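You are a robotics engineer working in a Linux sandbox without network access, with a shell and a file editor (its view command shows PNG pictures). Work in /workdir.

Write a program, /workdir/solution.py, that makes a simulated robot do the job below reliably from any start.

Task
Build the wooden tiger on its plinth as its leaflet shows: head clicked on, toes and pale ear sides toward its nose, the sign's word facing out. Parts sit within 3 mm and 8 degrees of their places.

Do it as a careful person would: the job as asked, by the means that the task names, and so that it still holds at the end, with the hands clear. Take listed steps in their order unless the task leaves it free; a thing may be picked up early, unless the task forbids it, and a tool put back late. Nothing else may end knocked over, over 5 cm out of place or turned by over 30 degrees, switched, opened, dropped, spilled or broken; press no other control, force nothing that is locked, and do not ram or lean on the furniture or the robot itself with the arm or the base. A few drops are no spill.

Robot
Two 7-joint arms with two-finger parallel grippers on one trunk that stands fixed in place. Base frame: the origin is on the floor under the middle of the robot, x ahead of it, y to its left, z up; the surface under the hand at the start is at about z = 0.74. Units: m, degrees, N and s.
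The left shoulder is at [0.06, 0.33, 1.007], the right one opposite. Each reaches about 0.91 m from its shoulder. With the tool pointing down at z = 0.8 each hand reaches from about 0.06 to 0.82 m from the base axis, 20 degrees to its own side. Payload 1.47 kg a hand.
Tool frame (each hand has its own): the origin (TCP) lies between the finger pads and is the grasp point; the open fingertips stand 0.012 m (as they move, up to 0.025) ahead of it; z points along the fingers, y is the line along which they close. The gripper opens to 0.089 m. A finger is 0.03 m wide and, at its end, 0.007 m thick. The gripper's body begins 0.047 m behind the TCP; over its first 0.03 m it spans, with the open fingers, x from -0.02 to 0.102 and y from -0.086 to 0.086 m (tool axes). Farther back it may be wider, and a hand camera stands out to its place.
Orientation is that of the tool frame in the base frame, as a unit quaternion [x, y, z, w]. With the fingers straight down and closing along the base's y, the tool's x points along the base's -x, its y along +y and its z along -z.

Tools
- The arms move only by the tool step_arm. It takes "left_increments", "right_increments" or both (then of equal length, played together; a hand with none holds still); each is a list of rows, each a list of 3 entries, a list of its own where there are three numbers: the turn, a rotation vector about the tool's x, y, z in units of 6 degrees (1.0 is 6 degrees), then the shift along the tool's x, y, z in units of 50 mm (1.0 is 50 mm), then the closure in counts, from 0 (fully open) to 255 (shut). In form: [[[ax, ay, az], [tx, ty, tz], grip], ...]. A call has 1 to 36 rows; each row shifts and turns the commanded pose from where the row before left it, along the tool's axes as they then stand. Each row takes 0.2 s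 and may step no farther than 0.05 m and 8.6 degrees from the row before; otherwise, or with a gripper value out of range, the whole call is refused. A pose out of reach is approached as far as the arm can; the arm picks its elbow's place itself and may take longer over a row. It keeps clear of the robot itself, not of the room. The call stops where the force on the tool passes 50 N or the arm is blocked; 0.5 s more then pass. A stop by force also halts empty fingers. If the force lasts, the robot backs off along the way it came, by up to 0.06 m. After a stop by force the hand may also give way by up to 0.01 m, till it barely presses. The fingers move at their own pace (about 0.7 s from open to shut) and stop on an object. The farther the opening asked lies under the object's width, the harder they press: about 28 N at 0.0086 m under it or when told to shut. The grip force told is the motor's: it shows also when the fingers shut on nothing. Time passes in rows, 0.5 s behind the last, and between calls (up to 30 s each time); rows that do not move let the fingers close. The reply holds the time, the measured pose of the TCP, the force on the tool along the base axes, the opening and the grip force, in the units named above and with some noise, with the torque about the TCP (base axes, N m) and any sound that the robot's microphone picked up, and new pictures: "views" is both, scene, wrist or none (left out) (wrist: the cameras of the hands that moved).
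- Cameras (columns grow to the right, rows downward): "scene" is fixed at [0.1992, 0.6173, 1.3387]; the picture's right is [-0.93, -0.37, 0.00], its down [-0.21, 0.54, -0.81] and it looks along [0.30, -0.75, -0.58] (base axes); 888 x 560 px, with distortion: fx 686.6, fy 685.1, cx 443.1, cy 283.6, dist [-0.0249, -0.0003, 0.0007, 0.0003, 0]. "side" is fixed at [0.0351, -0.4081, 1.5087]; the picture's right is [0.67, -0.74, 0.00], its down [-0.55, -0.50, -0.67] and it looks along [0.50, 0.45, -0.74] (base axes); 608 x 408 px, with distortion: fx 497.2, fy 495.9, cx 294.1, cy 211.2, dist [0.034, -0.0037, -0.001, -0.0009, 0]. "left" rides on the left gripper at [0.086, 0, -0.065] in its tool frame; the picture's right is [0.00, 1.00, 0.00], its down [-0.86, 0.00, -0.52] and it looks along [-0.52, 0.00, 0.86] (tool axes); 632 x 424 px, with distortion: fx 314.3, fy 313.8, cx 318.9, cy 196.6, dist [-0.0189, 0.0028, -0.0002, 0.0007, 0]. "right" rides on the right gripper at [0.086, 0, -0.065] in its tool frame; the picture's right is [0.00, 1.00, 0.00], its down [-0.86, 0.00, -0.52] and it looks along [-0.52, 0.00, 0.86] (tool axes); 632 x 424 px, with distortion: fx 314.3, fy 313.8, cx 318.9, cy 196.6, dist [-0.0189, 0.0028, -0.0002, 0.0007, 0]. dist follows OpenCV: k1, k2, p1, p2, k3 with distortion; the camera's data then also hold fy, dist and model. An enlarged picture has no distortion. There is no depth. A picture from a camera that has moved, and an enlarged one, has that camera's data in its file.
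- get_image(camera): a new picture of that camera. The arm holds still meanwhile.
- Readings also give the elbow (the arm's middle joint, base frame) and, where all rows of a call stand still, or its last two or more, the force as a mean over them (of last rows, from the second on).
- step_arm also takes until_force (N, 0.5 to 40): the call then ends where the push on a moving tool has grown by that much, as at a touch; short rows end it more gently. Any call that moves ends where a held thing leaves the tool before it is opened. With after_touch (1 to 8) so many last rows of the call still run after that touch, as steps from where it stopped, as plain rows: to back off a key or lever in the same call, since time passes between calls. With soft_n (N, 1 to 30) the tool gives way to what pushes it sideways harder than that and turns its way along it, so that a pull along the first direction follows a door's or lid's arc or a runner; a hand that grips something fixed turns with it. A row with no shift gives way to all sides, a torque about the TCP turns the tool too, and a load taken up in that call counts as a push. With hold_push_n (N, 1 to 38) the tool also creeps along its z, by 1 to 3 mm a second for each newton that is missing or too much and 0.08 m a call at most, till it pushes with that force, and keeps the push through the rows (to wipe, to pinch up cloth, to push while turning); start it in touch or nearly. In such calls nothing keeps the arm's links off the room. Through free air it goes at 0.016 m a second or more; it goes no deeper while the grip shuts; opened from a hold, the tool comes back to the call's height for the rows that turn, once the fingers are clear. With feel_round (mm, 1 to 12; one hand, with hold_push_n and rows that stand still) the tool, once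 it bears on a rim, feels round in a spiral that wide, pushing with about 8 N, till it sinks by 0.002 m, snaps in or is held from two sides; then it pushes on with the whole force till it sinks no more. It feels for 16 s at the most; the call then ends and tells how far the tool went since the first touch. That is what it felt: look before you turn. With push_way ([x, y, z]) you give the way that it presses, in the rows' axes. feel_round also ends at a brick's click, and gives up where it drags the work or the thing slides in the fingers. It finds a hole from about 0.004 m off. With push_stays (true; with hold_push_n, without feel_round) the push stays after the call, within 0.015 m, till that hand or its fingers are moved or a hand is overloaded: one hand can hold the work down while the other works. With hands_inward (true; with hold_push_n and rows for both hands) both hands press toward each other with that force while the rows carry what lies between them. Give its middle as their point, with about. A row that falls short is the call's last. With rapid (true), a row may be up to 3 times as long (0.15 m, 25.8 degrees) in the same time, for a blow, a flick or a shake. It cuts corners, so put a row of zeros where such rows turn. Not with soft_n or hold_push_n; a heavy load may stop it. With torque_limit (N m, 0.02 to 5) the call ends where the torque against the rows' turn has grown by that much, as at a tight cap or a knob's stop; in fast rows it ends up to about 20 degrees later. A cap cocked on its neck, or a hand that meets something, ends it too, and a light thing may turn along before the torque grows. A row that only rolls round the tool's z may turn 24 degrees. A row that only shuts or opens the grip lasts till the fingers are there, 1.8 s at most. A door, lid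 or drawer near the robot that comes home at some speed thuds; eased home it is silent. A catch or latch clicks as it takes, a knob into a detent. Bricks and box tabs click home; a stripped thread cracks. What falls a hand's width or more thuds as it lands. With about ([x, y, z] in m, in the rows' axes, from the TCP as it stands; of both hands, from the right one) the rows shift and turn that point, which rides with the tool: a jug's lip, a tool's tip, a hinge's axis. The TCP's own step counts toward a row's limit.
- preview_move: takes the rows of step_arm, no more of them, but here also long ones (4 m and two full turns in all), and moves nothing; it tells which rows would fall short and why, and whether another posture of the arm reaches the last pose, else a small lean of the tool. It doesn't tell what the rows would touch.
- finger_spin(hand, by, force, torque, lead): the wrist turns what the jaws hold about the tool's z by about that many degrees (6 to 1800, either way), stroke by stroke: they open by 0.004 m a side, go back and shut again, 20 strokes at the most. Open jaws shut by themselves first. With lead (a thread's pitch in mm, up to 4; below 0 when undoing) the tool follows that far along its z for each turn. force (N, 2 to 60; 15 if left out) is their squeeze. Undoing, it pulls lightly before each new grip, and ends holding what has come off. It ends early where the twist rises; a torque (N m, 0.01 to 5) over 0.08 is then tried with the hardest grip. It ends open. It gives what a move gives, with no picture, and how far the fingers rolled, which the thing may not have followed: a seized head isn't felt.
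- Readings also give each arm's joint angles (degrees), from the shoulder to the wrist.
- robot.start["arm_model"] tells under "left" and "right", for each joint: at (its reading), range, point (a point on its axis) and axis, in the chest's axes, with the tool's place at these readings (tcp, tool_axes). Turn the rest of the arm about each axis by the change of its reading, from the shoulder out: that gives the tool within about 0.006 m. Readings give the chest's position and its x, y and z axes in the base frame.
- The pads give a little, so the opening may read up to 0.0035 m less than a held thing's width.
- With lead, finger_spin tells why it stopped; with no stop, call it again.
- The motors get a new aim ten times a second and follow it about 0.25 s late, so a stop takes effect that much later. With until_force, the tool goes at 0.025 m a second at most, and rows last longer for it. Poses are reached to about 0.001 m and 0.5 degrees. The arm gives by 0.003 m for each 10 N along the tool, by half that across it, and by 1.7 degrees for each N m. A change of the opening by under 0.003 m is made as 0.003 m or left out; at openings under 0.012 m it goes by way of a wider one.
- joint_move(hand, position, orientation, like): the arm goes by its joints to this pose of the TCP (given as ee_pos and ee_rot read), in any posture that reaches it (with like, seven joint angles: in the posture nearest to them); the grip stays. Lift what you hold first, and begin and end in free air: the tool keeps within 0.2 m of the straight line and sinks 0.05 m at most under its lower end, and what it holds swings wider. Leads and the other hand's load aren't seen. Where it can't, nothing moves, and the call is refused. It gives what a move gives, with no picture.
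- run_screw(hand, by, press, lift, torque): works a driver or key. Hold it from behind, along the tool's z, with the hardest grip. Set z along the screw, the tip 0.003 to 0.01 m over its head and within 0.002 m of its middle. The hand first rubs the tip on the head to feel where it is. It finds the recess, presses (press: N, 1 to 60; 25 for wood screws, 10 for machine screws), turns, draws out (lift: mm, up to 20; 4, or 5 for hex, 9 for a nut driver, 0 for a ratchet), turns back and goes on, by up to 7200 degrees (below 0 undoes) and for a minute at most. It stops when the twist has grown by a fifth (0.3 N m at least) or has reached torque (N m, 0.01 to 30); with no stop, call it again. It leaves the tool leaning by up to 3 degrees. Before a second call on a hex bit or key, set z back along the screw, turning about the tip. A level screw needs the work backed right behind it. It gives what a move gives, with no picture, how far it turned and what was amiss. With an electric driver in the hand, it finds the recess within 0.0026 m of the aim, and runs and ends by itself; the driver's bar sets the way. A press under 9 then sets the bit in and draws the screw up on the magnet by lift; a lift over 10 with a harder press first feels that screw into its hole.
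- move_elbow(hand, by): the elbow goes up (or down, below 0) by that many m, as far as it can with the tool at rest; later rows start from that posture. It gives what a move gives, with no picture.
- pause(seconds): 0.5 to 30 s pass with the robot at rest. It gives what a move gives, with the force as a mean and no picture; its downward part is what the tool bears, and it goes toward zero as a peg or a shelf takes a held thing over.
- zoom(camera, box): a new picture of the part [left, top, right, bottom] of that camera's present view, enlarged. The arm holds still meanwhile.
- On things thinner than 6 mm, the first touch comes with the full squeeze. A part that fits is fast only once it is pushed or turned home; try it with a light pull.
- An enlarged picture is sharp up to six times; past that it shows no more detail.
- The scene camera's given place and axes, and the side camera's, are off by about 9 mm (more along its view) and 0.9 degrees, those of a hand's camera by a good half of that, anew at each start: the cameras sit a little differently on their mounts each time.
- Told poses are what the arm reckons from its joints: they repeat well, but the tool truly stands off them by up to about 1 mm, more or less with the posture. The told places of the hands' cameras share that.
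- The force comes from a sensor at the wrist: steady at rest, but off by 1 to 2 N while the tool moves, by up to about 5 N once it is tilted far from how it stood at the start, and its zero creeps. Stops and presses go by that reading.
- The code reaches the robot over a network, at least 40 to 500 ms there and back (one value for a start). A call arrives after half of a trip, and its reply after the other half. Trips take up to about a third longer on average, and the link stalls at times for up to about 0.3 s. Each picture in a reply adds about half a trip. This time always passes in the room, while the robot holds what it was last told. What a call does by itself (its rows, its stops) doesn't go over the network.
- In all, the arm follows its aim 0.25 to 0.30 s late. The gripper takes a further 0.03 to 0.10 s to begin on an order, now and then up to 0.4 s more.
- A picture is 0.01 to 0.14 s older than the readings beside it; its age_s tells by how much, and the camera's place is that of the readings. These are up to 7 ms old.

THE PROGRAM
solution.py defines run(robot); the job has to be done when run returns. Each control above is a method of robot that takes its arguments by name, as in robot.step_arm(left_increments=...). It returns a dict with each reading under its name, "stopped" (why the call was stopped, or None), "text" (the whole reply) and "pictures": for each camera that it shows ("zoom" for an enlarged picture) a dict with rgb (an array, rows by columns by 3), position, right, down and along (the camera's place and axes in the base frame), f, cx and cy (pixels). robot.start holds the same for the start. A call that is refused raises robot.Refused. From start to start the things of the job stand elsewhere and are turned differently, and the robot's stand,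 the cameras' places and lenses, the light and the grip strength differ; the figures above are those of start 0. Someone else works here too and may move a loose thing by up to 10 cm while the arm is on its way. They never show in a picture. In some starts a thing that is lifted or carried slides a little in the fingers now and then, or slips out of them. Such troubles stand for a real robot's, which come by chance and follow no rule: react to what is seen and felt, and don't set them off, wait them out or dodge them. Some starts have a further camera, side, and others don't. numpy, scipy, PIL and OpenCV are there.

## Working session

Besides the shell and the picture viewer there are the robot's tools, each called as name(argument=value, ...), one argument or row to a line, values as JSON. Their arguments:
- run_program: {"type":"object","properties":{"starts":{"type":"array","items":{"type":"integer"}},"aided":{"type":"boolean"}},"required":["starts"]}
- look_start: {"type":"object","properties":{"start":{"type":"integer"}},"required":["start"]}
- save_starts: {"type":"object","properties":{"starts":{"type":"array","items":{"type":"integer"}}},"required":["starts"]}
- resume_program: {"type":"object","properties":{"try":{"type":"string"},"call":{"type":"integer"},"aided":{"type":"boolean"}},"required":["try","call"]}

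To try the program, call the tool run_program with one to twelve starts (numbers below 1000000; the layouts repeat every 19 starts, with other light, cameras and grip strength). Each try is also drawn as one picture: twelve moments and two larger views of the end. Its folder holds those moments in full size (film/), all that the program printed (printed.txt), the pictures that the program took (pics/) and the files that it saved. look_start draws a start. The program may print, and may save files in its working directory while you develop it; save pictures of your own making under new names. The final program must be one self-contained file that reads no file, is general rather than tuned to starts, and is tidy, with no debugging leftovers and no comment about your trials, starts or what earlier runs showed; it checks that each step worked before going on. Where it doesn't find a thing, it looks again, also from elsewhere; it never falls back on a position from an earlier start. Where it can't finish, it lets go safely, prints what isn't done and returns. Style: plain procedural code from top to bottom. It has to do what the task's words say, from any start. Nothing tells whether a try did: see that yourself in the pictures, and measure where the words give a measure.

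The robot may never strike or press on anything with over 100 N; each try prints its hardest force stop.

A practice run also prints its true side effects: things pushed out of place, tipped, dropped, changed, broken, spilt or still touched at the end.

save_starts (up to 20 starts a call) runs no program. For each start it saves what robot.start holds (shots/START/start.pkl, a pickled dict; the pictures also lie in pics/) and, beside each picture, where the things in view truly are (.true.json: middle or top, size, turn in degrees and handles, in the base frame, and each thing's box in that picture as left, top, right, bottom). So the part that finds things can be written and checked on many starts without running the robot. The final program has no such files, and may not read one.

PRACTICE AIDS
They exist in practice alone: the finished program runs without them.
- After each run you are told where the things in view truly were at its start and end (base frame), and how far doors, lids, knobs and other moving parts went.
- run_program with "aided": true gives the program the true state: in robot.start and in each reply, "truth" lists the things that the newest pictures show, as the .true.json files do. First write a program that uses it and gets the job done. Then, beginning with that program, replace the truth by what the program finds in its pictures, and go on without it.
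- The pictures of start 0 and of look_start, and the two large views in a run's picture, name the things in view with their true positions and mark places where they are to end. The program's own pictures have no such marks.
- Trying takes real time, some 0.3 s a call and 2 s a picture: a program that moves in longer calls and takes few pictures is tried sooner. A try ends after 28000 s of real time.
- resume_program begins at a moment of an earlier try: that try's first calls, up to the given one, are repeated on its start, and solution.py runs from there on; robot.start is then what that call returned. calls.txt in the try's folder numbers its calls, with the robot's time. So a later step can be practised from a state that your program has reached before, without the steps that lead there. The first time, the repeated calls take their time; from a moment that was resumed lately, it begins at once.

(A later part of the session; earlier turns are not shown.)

```bash
cd /workdir; ls; ls dev; wc -l dev/p*.py; cat dev/p0_head.py dev/p1_shapes.py dev/p2_hand.py
```

```text
dev
keep
ortho.py
pics
runs
sheet.py
shots
show.py
solution.py
start0
truth.py
ba.py
base0.py
cal1.py
cal2.py
cal3.py
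cal4.py
cal5.py
cal6.py
env.py
ex1.py
ex2.py
ex3.py
ex4.py
models_par.py
p0_head.py
p1_shapes.py
p2_hand.py
p3_fit.py
p4_arm.py
p5_look.py
p6_find.py
t_find.py
tools.py
   85 dev/p0_head.py
  165 dev/p1_shapes.py
   40 dev/p2_hand.py
  175 dev/p3_fit.py
  177 dev/p4_arm.py
   97 dev/p5_look.py
  165 dev/p6_find.py
  904 total
"""Build the wooden tiger on its plinth, in the order of its leaflet."""
import functools
import itertools

import cv2
import numpy as np
from scipy import ndimage
from scipy.spatial import ConvexHull, cKDTree
from scipy.spatial.transform import Rotation

HANDS = ("left", "right")
X, Y, Z = np.eye(3)
state = {}


# ---------------------------------------------------------------- poses

def pose(position=(0, 0, 0), axes=np.eye(3)):
    T = np.eye(4)
    T[:3, :3] = axes
    T[:3, 3] = position
    return T


def turn(vector):
    """Rotation matrix of a rotation vector in radians."""
    return cv2.Rodrigues(np.asarray(vector, float))[0]


def about(axis, degrees):
    return turn(np.asarray(axis) * np.radians(degrees))


def turn_vector(axes):
    return Rotation.from_matrix(axes).as_rotvec()


def inverse(T):
    return pose(-T[:3, :3].T @ T[:3, 3], T[:3, :3].T)


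def apply(T, points):
    return np.asarray(points) @ T[:3, :3].T + T[:3, 3]


def shifted(T, shift):
    return pose(T[:3, 3] + shift, T[:3, :3])


def nudged(T, twist, centre):
    """T, turned by twist[3:] about centre and shifted by twist[:3]."""
    R = turn(twist[3:])
    return pose(centre + twist[:3] - R @ centre, R) @ T


def apart(A, B, point=(0, 0, 0)):
    """Distance (m) at a point of their frame, and angle (degrees), between two poses."""
    angle = np.degrees(np.linalg.norm(turn_vector(A[:3, :3].T @ B[:3, :3])))
    return np.linalg.norm(apply(A, point) - apply(B, point)), angle


def heading(vector):
    return np.degrees(np.arctan2(vector[1], vector[0]))


def lean(vector):
    """Degrees between a unit vector and straight up."""
    return np.degrees(np.arccos(np.clip(vector[2], -1, 1)))


def wrap(degrees):
    return (degrees + 180) % 360 - 180


def unit(vector):
    return vector / max(np.linalg.norm(vector), 1e-12)


def grid(*values):
    return np.stack(np.meshgrid(*values, indexing="ij"), -1).reshape(-1, len(values)).astype(float)


def downward(yaw, pitch=0):
    """Tool axes with the camera's side at this heading and the fingers tipped toward it."""
    return about(Z, yaw) @ about(X, 180) @ about(Y, pitch)


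# ---------------------------------------------------------------- shapes
# A part is a list of coloured convex solids, given in mm. Its origin lies under
# its middle, z points up and the finished tiger looks along -x.

def solid(points, colour, mark=False):
    """A convex solid. The rim of a mark shows even against the same colour."""
    points = np.asarray(points, float) / 1000
    planes = np.unique(ConvexHull(points).equations.round(7), axis=0)
    return {"points": points, "planes": planes, "colour": colour, "mark": mark}


def box(xs, ys, zs, radius=0.0):
    """Corner points of a box, whose edges may be rounded."""
    if not radius:
        return grid(xs, ys, zs)
    octant = np.array([unit(v) for v in grid(range(5), range(5), range(5)) if v.sum() == 4])
    core = grid(*[(low + radius, high - radius) for low, high in (xs, ys, zs)])
    signs = grid(*[(-1, 1)] * 3)
    return (core[:, None] + radius * signs[:, None] * octant).reshape(-1, 3)


def ring(radius, centre, axes=np.eye(3)):
    angles = np.linspace(0, 2 * np.pi, 24, endpoint=False)
    return radius * np.c_[np.cos(angles), np.sin(angles), 0 * angles] @ axes.T + centre


def turned(profile, x=0.0):
    """Stacked cones from rows of (height, radius, colour up to the next row)."""
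    return [solid(np.r_[ring(r0, [x, 0, z0]), ring(r1, [x, 0, z1])], colour)
            for (z0, r0, colour), (z1, r1, _) in zip(profile, profile[1:])]


def spot(outline, normal, colour):
    """A flat mark on a face: paint, a face's own rim, or the mouth of a hole."""
    lift = np.asarray(normal) * 0.04
    return solid(np.r_[outline + lift, outline - lift], colour, mark=True)


def patch(x, y, z, length, width, colour):
    return spot(grid((x - length / 2, x + length / 2), (y - width / 2, y + width / 2), [z]), Z, colour)


def tenon(length, width, height, colour):
    """A square peg with a chamfered lower end."""
    x, y = length / 2, width / 2
    points = np.r_[grid((-x, x), (-y, y), (1, height)), grid((1 - x, x - 1), (1 - y, y - 1), [0])]
    return solid(points, colour)


def dowel(x, radius, foot, top):
    return turned([(foot, radius, "wood"), (top - 1.5, radius, "wood"), (top, radius - 1.5, None)], x)


def plinth_shape():
    top = grid((-99.5, 99.5), (-57, 57), [21])
    solids = [solid(np.r_[box((-100, 100), (-57.5, 57.5), (0, 20.5)), top], "green"),
              patch(0, 0, 20.98, 199.5, 114.5, "green"), patch(0, -40.2, 21, 71.2, 7, "pocket")]
    return solids + [patch(x, y, 21, 37.1, 25.1, "pocket") for x in (-56.2, 40) for y in (-2.1, 32)]


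def stand_shape():
    solids = [solid(box((-80, 80), (-47.5, 47.5), (0, 16)), "wood"), patch(0, 0, 15.98, 159, 94, "wood")]
    holes = [(0, -28, 71, 7), (-55, 25.3, 7, 11), (-5, 25.3, 7, 11), (45, 25.3, 8.6, 8.6)]
    return solids + [patch(x, y, 16, length, width, "hole") for x, y, length, width in holes]


def leg_shape(profile):
    paw = [tenon(36, 24, 3.9, "white"), solid(box((-18, 18), (-12, 12), (2.5, 14), 3), "white")]
    toes = [solid(box((-18.1, -10), (y - 0.5, y + 0.5), (6, 14.1)), "black") for y in (-4, 4)]
    top = spot(ring(profile[-1][1], [6, 0, 58]), Z, "orange")
    return paw + toes + turned(profile, 6) + dowel(6, 4, 58, 69) + [top]


def body_shape():
    solids = [solid(box((-70, 70), (-28, 28), (0, 52), 8.8), "orange"), patch(54.3, 0, 52.02, 8.8, 8.6, "hole")]
    return solids + dowel(-48, 5, 52, 79) + [patch(x, 0, 52, 5.45, 38, "black") for x in range(-28, 57, 14)]


def ruff_shape():
    solids = turned([(0, 19.9, "white"), (3.8, 24.4, "white"), (11, 24.4, "white"), (14.8, 19.9, None)])
    for z, out in ((0, -0.02), (14.8, 0.02)):
        solids += [spot(ring(19.9, [0, 0, z]), Z, "white"), spot(ring(6.4, [0, 0, z + out]), Z, "bore")]
    return solids


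def head_shape():
    solids = [solid(box((-25, 25), (-28, 28), (0, 46), 7.7), "orange"),
              solid(box((-38.9, -18), (-15, 15), (4.1, 21.8), 5.7), "white"),
              solid(box((-40, -35), (-5.3, 5.3), (16.7, 22.8), 1.5), "black"),
              spot(ring(5.6, [0, 0, 0]), Z, "hole")]
    for side in (-1, 1):
        solids += [patch(4, 15.5 * side, 46, 6.85, 10.85, "hole"),
                   spot(ring(6, [-25, 11.8 * side, 28.6], about(Y, 90)), X, "white"),
                   spot(ring(3.3, [-25.05, 11.8 * side, 28.6], about(Y, 90)), X, "black")]
    return solids


def ear_shape():
    disc = [ring(11.3, [x, 0, 22.6], about(Y, 90)) for x in (-3.87, 3.87)] + [grid((-3.87, 3.87), (-7, 7), [11])]
    pale = spot(ring(7.55, [-3.87, 0, 23.1], about(Y, 90)), X, "white")
    return [tenon(6, 10, 11, "wood"), solid(np.concatenate(disc), "black"), pale]


def tail_shape():
    root = turned([(12, 7.95, "orange"), (15.2, 7.95, "orange"), (18.4, 6, "orange"), (22, 6, "black"),
                   (25, 6, "orange"), (30, 6, "black"), (33, 6, None)])
    path = [(0, 33, 0), (0, 33.9, 9), (4.06, 46.1, 30), (13.35, 56.5, 38), (20, 67.2, 18), (20, 76, 0)]
    rings = [ring(6, [x, 0, z], about(Y, slant)) for x, z, slant in path]
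    bend = [solid(np.r_[a, b], "orange") for a, b in zip(rings, rings[1:])]
    tip = turned([(76, 6, "black"), (82.6, 6, "black"), (86.6, 3.75, None)], 20)
    return [tenon(8, 8, 12, "wood")] + root + bend + tip


def sign_shape():
    word = spot(grid((-31.1, 31.1), [-3], (14.3, 32.2)), Y, "white")
    return [tenon(70, 6, 34, "wood"), patch(0, 0, 34, 69.5, 5.5, "wood"), word]


SHAPES = {
    "plinth": plinth_shape(),
    "stand": stand_shape(),
    "front leg": leg_shape([(14, 9.4, "orange"), (39.8, 9.9, "black"), (42.6, 9.95, "orange"), (58, 10.9, None)]),
    "hind leg": leg_shape([(14, 9.5, "orange"), (26, 9.4, "orange"), (36, 12.4, "black"), (38.9, 13.35, "orange"),
                           (43, 13.75, "black"), (45.9, 13.9, "orange"), (50, 14, "black"),
                           (52.9, 13.85, "orange"), (58, 12.07, None)]),
    "body": body_shape(),
    "ruff": ruff_shape(),
    "head": head_shape(),
    "ear": ear_shape(),
    "tail": tail_shape(),
    "sign": sign_shape(),
}


def corners(solids):
    return np.concatenate([body["points"] for body in solids])


def distance_to(solids, points):
    """Distance of points from a shape, negative inside, and a little short near its corners."""
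    return np.min([(points @ body["planes"][:, :3].T + body["planes"][:, 3]).max(1) for body in solids], 0)


def lattice(solids, step, margin=0.0):
    """Evenly spaced points that fill the box round a shape."""
    points = corners(solids)
    low, high = points.min(0) - margin, points.max(0) + margin
    return grid(*[np.linspace(a, b, int(np.ceil((b - a) / step)) + 1) for a, b in zip(low, high)])


def skin(solids, step=0.003):
    """Points that cover a shape's surface."""
    found = []
    for body in solids:
        if not body["mark"]:
            points = lattice([body], step)
            heights = points @ body["planes"][:, :3].T + body["planes"][:, 3]
            height, normal = heights.max(1), body["planes"][heights.argmax(1), :3]
            found.append((points - height[:, None] * normal)[np.abs(height) < step / 2])
    return np.concatenate(found)


SKINS = {kind: skin(solids) for kind, solids in SHAPES.items()}


def fingertip(gap):
    """How far the fingertips stand ahead of the TCP at this opening."""
    return np.sqrt(0.055 ** 2 - (gap / 2 - 0.0089) ** 2) - 0.030


def pad_shape(gap):
    """The two fingers' plates and their rubber faces, in the tool frame."""
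    solids = []
    for width, inner, outer, short in ((15.5, 2, 7, 0), (15, 0, 2, 0.8)):
        tip, angles = fingertip(gap) * 1000 - short, np.radians([0, 30, 60, 90])
        rim = np.r_[[[width, tip - 40]], np.c_[width - 3 + 3 * np.cos(angles), tip - 3 + 3 * np.sin(angles)]]
        points = np.array([(x * side, gap * 500 + y, z) for x, z in rim for side in (-1, 1) for y in (inner, outer)])
        solids += [solid(points * (1, side, 1), "black") for side in (-1, 1)]
    return solids


def finger_shape(gap):
    """Both fingers with their links, in the tool frame."""
    tip, half = fingertip(gap) * 1000, gap * 500
    swing = np.arcsin((half - 8.9) / 55)
    elbow_y, elbow_z = 35 + 52 * np.sin(swing + 0.5), -82 + 52 * np.cos(swing + 0.5)
    pad = np.r_[grid((-15.5, 15.5), (half, half + 7), (tip - 42, tip - 2)), grid((-13.5, 13.5), (half, half + 7), [tip])]
    back = grid((-8.5, 8.5), (half + 7, half + 13.5), (tip - 42, tip - 8))
    link = np.r_[grid((-14, 14), (half + 2, half + 18), (tip - 52, tip - 41)),
                 grid((-8, 8), [elbow_y + 3], (elbow_z - 6, elbow_z + 9)), grid((-14, 14), (12, 45), [-75])]
    return [solid(points * (1, side, 1), "black") for points in (pad, back, link) for side in (-1, 1)]


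# The gripper's body and flange, the box on its back, and the camera on its stalk.
PALM = [solid(points, "black") for points in (
    np.r_[box((-22, 22), (-49, 49), [-46]), box((-29, 29), (-51, 51), [-70]), ring(39, [0, 0, -145])],
    np.r_[ring(39, [0, 0, -145]), ring(40, [0, 0, -200])],
    box((-56, -25), (-16, 16), (-114, -78)),
    box((-11, 11), (-11, 11), (-23, 1)) @ about(Y, -31).T + (86, 0, -65),
    box((-5, 5), (-5, 5), (-80, 0)) @ about(Y, 58).T + (90, 0, -80),
)]
CAMERA = pose((0.086, 0, -0.065), about(Y, -31.1) @ about(Z, 90))
OPEN = 0.0889
```

```bash
cd /workdir; cat dev/p3_fit.py dev/p4_arm.py
```

```text
# ---------------------------------------------------------------- fitting shapes to pictures

# Redness, greenness and darkness that each colour has against the bare table.
TINTS = {"orange": (1, 0, 0), "wood": (0.5, 0, 0), "green": (-0.2, 1, 0), "white": (0, 0, -0.2),
         "black": (0, 0, 1), "hole": (0.6, 0, 1), "pocket": (-0.2, 1, 0), "bore": (0, 0, 0), None: (0, 0, 0)}


def camera_of(view):
    """The camera's pose in the base frame."""
    return view["tool"] @ state["camera"][view["hand"]]


def project(view, points):
    local = apply(inverse(camera_of(view)), points)
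    depth = np.maximum(local[..., 2], 1e-3)
    return local[..., :2] / depth[..., None] * view["f"] + view["centre"], depth


def rays(view, pixels):
    """Directions through pixels, scaled to unit depth."""
    flat = (np.asarray(pixels, float) - view["centre"]) / view["f"]
    return np.c_[flat, np.ones(len(flat))] @ camera_of(view)[:3, :3].T


def in_picture(view, pixels, margin=0):
    height, width = view["rgb"].shape[:2]
    return ((pixels >= margin) & (pixels <= (width - 1 - margin, height - 1 - margin))).all(-1)


def first_hits(view, pixels, placed):
    """For each pixel the index and depth of the nearest of the (solid, pose) pairs, or -1."""
    origin, directions = camera_of(view)[:3, 3], rays(view, pixels)
    index, depth = np.full(len(pixels), -1), np.full(len(pixels), np.inf)
    for k, (body, T) in enumerate(placed):
        outline = project(view, apply(T, body["points"]))[0]
        near = np.flatnonzero(((pixels >= outline.min(0)) & (pixels <= outline.max(0))).all(1))
        if not len(near):
            continue
        normals = body["planes"][:, :3] @ T[:3, :3].T
        outside = normals @ (origin - T[:3, 3]) + body["planes"][:, 3]
        slope = directions[near] @ normals.T
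        cross = -outside / np.where(np.abs(slope) < 1e-12, 1e-12, slope)
        enter = np.where(slope < 0, cross, 0).max(1)
        leave = np.where(slope >= 0, cross, np.inf).min(1)
        hit = (enter < leave) & (enter < depth[near])
        index[near[hit]], depth[near[hit]] = k, enter[hit]
    return index, depth


def outline_samples(view, solids, T, others, count):
    """Visible points on a shape's edges: place, outward direction in the picture, change of tint."""
    loops = []
    for body in solids:
        points = apply(T, body["points"])
        pixels = project(view, points)[0]
        order = cv2.convexHull(pixels.astype(np.float32), returnPoints=False)[:, 0]
        order = np.r_[order, order[0]]
        steps = np.diff(pixels[order], axis=0)
        loops.append((points[order], steps, np.r_[0, np.cumsum(np.linalg.norm(steps, axis=1))]))
    spacing = max(2.5, sum(run[-1] for _, _, run in loops) / count)
    places, outward, owner = [], [], []
    for k, (points, steps, run) in enumerate(loops):
        along = np.arange(spacing / 2, run[-1], spacing)
        side = np.searchsorted(run, along) - 1
        length = np.diff(run)[side, None]
        places.append(points[side] + (along - run[side])[:, None] / length * (points[side + 1] - points[side]))
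        outward.append(steps[side][:, ::-1] * (1, -1) / length)
        owner.append(np.full(len(along), k))
    places, outward, owner = np.concatenate(places), np.concatenate(outward), np.concatenate(owner)
    pixels, depth = project(view, places)
    placed = [(body, T) for body in solids] + others
    colours = np.array([body["colour"] for body, _ in placed] + [None])
    marks = np.array([body["mark"] for body, _ in placed] + [False])
    hits, hit_depth = first_hits(view, np.r_[pixels - outward, pixels + 2 * outward], placed)
    inner, outer = np.split(hits, 2)
    behind = hit_depth[len(pixels):] - depth
    keep = in_picture(view, pixels, 4) & (inner == owner) & (behind > -0.002)
    keep &= (colours[outer] != colours[owner]) | marks[owner] | (behind > 0.008)
    tints = np.array([TINTS[colour] for colour in colours], float)
    return places[keep], outward[keep], (tints[owner] - tints[outer])[keep]


def edge_strength(view, pixels, outward, tint, half):
    """How much each step along the outward lines looks like the expected edge."""
    steps = np.arange(-half - 3, half + 4, dtype=float)
    lines = pixels[:, None] + steps[:, None] * outward[:, None]
    across = outward[:, None, ::-1] * (1, -1)
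    colour = sum(cv2.remap(view["smooth"], (lines + side * across).astype(np.float32), None, cv2.INTER_LINEAR,
                           borderMode=cv2.BORDER_REPLICATE) for side in (-1.5, 0, 1.5)) / 3
    light = colour.sum(2) + 30
    red, green, blue = np.moveaxis(colour, 2, 0)
    tints = np.stack([(red - green) / light * 4, (2 * green - red - blue) / light * 2, -np.log(light)], 2)
    change = tints[:, :-6] - tints[:, 6:]
    size = np.linalg.norm(tint, axis=1, keepdims=True)
    agree = np.einsum("nkc,nc->nk", change, tint / np.maximum(size, 1e-6))
    gate = np.where(size > 0.25, np.clip(0.25 + agree * 5, 0.05, 1), 0.8)
    slope = np.linalg.norm(colour[:, 4:-2] - colour[:, 2:-4], axis=2)
    return slope, gate * slope / np.sqrt(light[:, 3:-3]) / 1.5


def edge_offsets(view, solids, T, others, reach, count=900):
    """Where the picture's edges lie against a shape's, within reach (m) of them.

    Gives the points, the way in which each was measured, its offset (m) and its weight.
    """
    places, outward, tint = outline_samples(view, solids, T, others, count)
    if len(places) < 3:
        return np.zeros((0, 3)), np.zeros((0, 3)), np.zeros(0), np.zeros(0)
    pixels, depth = project(view, places)
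    window = max(reach * view["f"] / np.median(depth), 2.0)
    half = int(np.ceil(window)) + 1
    slope, strength = edge_strength(view, pixels, outward, tint, half)
    steps = np.arange(1 - half, half)
    peak = (slope[:, 1:-1] >= slope[:, :-2]) & (slope[:, 1:-1] > slope[:, 2:])
    strength = np.minimum(strength[:, 1:-1], 3) * peak
    best = (strength * np.exp(-1.5 * (steps / window) ** 2)).argmax(1)
    rows = np.arange(len(best))
    before, top, after = (slope[rows, best + k] for k in range(3))
    offset = steps[best] + np.clip(0.5 * (after - before) / np.maximum(2 * top - before - after, 1e-6), -0.5, 0.5)
    weight = np.clip((strength[rows, best] - 0.15) / 0.6, 0, 1)
    axes = camera_of(view)[:3, :3]
    flat = (pixels - view["centre"]) / view["f"]
    ways = np.c_[outward, -(outward * flat).sum(1)] @ axes.T
    return places, ways, offset * depth / view["f"], weight


def reaches(first):
    """Shrinking search distances for a fit."""
    return [max(first * 0.65 ** k, 0.0006) for k in range(3 + int(np.log(first / 0.0006) / np.log(1 / 0.65)))]


def solve(slopes, offsets, weights, scale, stiffness, pull):
    """Robust least squares with a Gaussian prior."""
    step = np.zeros(slopes.shape[1])
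    for widen in (4, 2, 1, 1, 1):
        robust = weights / (1 + ((offsets - slopes @ step) / (scale * widen)) ** 2) ** 2 / scale ** 2
        step = np.linalg.solve(slopes.T @ (slopes * robust[:, None]) + stiffness,
                               slopes.T @ (robust * offsets) + stiffness @ pull)
    return step


def prior(shift, degrees, axes=np.eye(3)):
    """Stiffness of a pose that is known to within these amounts along and about the given axes."""
    sigma = np.r_[np.broadcast_to(shift, 3), np.radians(np.broadcast_to(degrees, 3))]
    both = np.kron(np.eye(2), axes)
    return both @ np.diag(sigma ** -2.0) @ both.T


def fit(solids, sightings, start, stiffness, reach):
    """Refine a pose on the pictures' edges.

    A sighting is (view, frame, others): the pose is sought in that frame, and the
    (solid, pose) pairs of others may hide it. Gives the pose and the share of its
    visible edges that the pictures bear out.
    """
    middle = np.concatenate([body["points"] for body in solids]).mean(0)
    T = start
    for window in reaches(reach):
        centre = apply(T, middle)
        slopes, offsets, weights, close = [], [], [], []
        for view, frame, others in sightings:
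            places, ways, offset, weight = edge_offsets(view, solids, frame @ T, others, window)
            places, ways = apply(inverse(frame), places), ways @ frame[:3, :3]
            slopes.append(np.c_[ways, np.cross(places - centre, ways)])
            offsets.append(offset)
            weights.append(weight * 40 / max(len(weight), 100))
            pixel = project(view, apply(frame, centre))[1] / view["f"]
            close.append((np.abs(offset) < 0.0003 + 0.6 * pixel) * np.minimum(2 * weight, 1))
        pull = np.r_[apply(start, middle) - centre, turn_vector(start[:3, :3] @ T[:3, :3].T)]
        step = solve(*map(np.concatenate, (slopes, offsets, weights)), window / 2, stiffness, pull)
        T = nudged(T, step, centre)
    close = np.concatenate(close)
    return T, close.sum() / max(len(close), 40)


# ---------------------------------------------------------------- the arms

def call(name, **arguments):
    reply = getattr(state["robot"], name)(**arguments)
    state["readings"].update(reply)
    return reply


def reading(hand, name):
    return np.array(state["readings"][f"{hand}_{name}"], float)


def other(hand):
    return HANDS[1 - HANDS.index(hand)]


def outward(hand):
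    return 1 if hand == "left" else -1


def told_tool(hand):
    return pose(reading(hand, "ee_pos"), Rotation.from_quat(reading(hand, "ee_rot")).as_matrix())


def tool(hand):
    """The tool's pose, in step with the place last told for its camera."""
    return told_tool(hand) @ state["offset"][hand]


def chain(hand, angles):
    """The joints' axes and points, and the tool's pose, at these joint angles."""
    model, T = state["arm"][hand], state["chest"]
    axes, points = [], []
    for axis, point, angle in zip(model["axis"], model["point"], angles - model["at"]):
        axes.append(T[:3, :3] @ axis)
        points.append(T[:3, :3] @ point + T[:3, 3])
        R = about(axis, angle)
        T = T @ pose(point - R @ point, R)
    return np.array(axes), np.array(points), T @ pose(model["tcp"], model["tool_axes"].T)


def solve_arm(hand, goal, angles, swivel):
    """Joint angles near the given ones that reach a pose well inside their ranges, or None."""
    low, high = state["arm"][hand]["range"].T
    low, high = low + (12, 12, 12, 30, 12, 12, 8), high - (12, 12, 12, 8, 12, 12, 8)
    for count in range(40):
        axes, points, T = chain(hand, angles)
        error = np.r_[goal[:3, 3] - T[:3, 3], 0.3 * turn_vector(goal[:3, :3] @ T[:3, :3].T)]
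        if np.linalg.norm(error) < 0.0005 and count > 8:
            return angles if low[6] < angles[6] < high[6] else None
        slopes = np.r_[np.cross(axes, T[:3, 3] - points).T, 0.3 * axes.T]
        back = slopes.T @ np.linalg.inv(slopes @ slopes.T + 2e-4 * np.eye(6))
        ease = np.clip(angles, low + 8, high - 8) - angles
        ease[2], ease[6] = 0.5 * (swivel - angles[2]), 0
        step = np.degrees(back @ error) + (count < 14) * (np.eye(7) - back @ slopes) @ ease
        angles = angles + step * min(1, 25 / max(np.abs(step).max(), 1e-9))
        angles = np.r_[np.clip(angles, low, high)[:6], wrap(angles[6])]
    return None


def posture(hand, goal, near=None):
    """Elbow-up joint angles for a tool pose, or None. With near, they continue from those angles."""
    if near is not None:
        angles = solve_arm(hand, goal, near, near[2])
        return angles if angles is not None and np.abs(angles - near).max() < 70 else None
    wrist = apply(goal, (0, 0, -0.2)) - apply(state["chest"], state["arm"][hand]["point"][0])
    if np.linalg.norm(wrist) > 0.76:
        return None
    side, azimuth = -outward(hand), heading(wrist)
    upright = turn(np.cross(goal[:3, 2], -Z)) @ goal[:3, :3]
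    seed = np.array([side * azimuth, 0, 0, 115, 0, 65, wrap(side * (azimuth - heading(upright[:, 0])))])
    for swivel in (0, 35, -35):
        angles = solve_arm(hand, goal, seed, swivel)
        if angles is not None:
            return angles
    return None


def arm_balls(hand, angles):
    """Centres of the balls that cover the wrist, the forearm and the elbow."""
    axes, points, T = chain(hand, angles)
    knuckle, wrist, elbow = apply(T, (0, 0, -0.235)), points[4], points[3]
    return np.r_[np.linspace(knuckle, wrist, 3), np.linspace(wrist, elbow, 8)[1:]]


def clearance(solids, T, points, within=0.04):
    """Least distance from a shape at pose T to the table and to some points, up to within."""
    own = corners(solids)
    least = min(within, apply(T, own)[:, 2].min() - state["table"])
    local = apply(inverse(T), points)
    local = local[((local > own.min(0) - within) & (local < own.max(0) + within)).all(1)]
    for body in solids:
        low, high = body["points"].min(0) - within, body["points"].max(0) + within
        near = local[((local > low) & (local < high)).all(1)]
        if len(near):
            least = min(least, distance_to([body], near).min())
    return least


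def arm_clearance(hand, angles, points):
    balls = arm_balls(hand, angles)
    least = balls[:, 2].min() - state["table"]
    points = points[points[:, 2] > balls[:, 2].min() - 0.11]
    if len(points):
        least = min(least, cKDTree(balls).query(points)[0].min())
    return least - 0.065


def hand_shape(hand):
    """The hand as it is now, with what it holds, in the tool frame."""
    solids = PALM + finger_shape(state["opening"][hand])
    if state["load"][hand]:
        kind, held = state["load"][hand]
        solids = solids + [solid(apply(held, box(*bounds(kind).T * 1000) / 1000) * 1000, None)]
    return solids


def bounds(kind):
    points = corners(SHAPES[kind])
    return np.array([points.min(0), points.max(0)])


def arm_points(hand, angles, opening):
    """Points that cover one arm and its hand, for the other arm to keep clear of."""
    shell = 0.06 * np.array([unit(v) for v in grid(*[(-1, -0.4, 0.4, 1)] * 3)])
    own = apply(chain(hand, angles)[2], skin(PALM + finger_shape(opening), 0.008))
    return np.r_[own, (arm_balls(hand, angles)[:, None] + shell).reshape(-1, 3)]


def obstacles(without=None):
    """Points on all that stands on the table, but for one part."""
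    parts = [apply(part["pose"], SKINS[part["kind"]]) for part in state["parts"]
             if part is not without and part["pose"] is not None]
    return np.concatenate([state["clutter"]] + parts)


def thinned(points, step=0.008):
    return points[np.unique((points / step).round().astype(int), axis=0, return_index=True)[1]]


def grip_counts(opening):
    return int(np.clip(np.interp(opening, (0, 0.022, 0.044, 0.0669, 0.0889), (255, 192, 128, 64, 0)), 0, 255))


def slide(hand, goal, step=0.04, **options):
    """Move the tool straight to a pose, in rows of at most step."""
    start = tool(hand)
    shift, spin = goal[:3, 3] - start[:3, 3], turn_vector(start[:3, :3].T @ goal[:3, :3])
    count = int(np.clip(np.ceil(max(np.linalg.norm(shift) / step, np.degrees(np.linalg.norm(spin)) / 7)), 1, 36))
    rows = [[(np.degrees(spin) / count / 6).tolist(),
             (shift @ start[:3, :3] @ turn(spin * k / count) / count / 0.05).tolist(),
             state["counts"][hand]] for k in range(count)]
    return call("step_arm", **{f"{hand}_increments": rows}, **options)


def set_fingers(hand, opening):
    """Drive the fingers to an opening, and tell the gap that they reach."""
    state["counts"][hand] = grip_counts(opening)
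    call("step_arm", **{f"{hand}_increments": [[[0, 0, 0], [0, 0, 0], state["counts"][hand]]]})
    state["opening"][hand] = float(np.clip(reading(hand, "finger_gap"), 0, 0.089))
    return state["opening"][hand]


def swing_clearance(hand, first, last, points):
    """Least clearance along a move by the joints."""
    solids, least = hand_shape(hand), np.inf
    for angles in np.linspace(first, last, int(np.abs(last - first).max() / 5) + 3):
        least = min(least, clearance(solids, chain(hand, angles)[2], points), arm_clearance(hand, angles, points))
    return least


def swing(hand, goal, angles):
    goal = goal @ inverse(state["offset"][hand])
    return call("joint_move", hand=hand, position=goal[:3, 3].tolist(),
                orientation=Rotation.from_matrix(goal[:3, :3]).as_quat().tolist(), like=angles.tolist())
```

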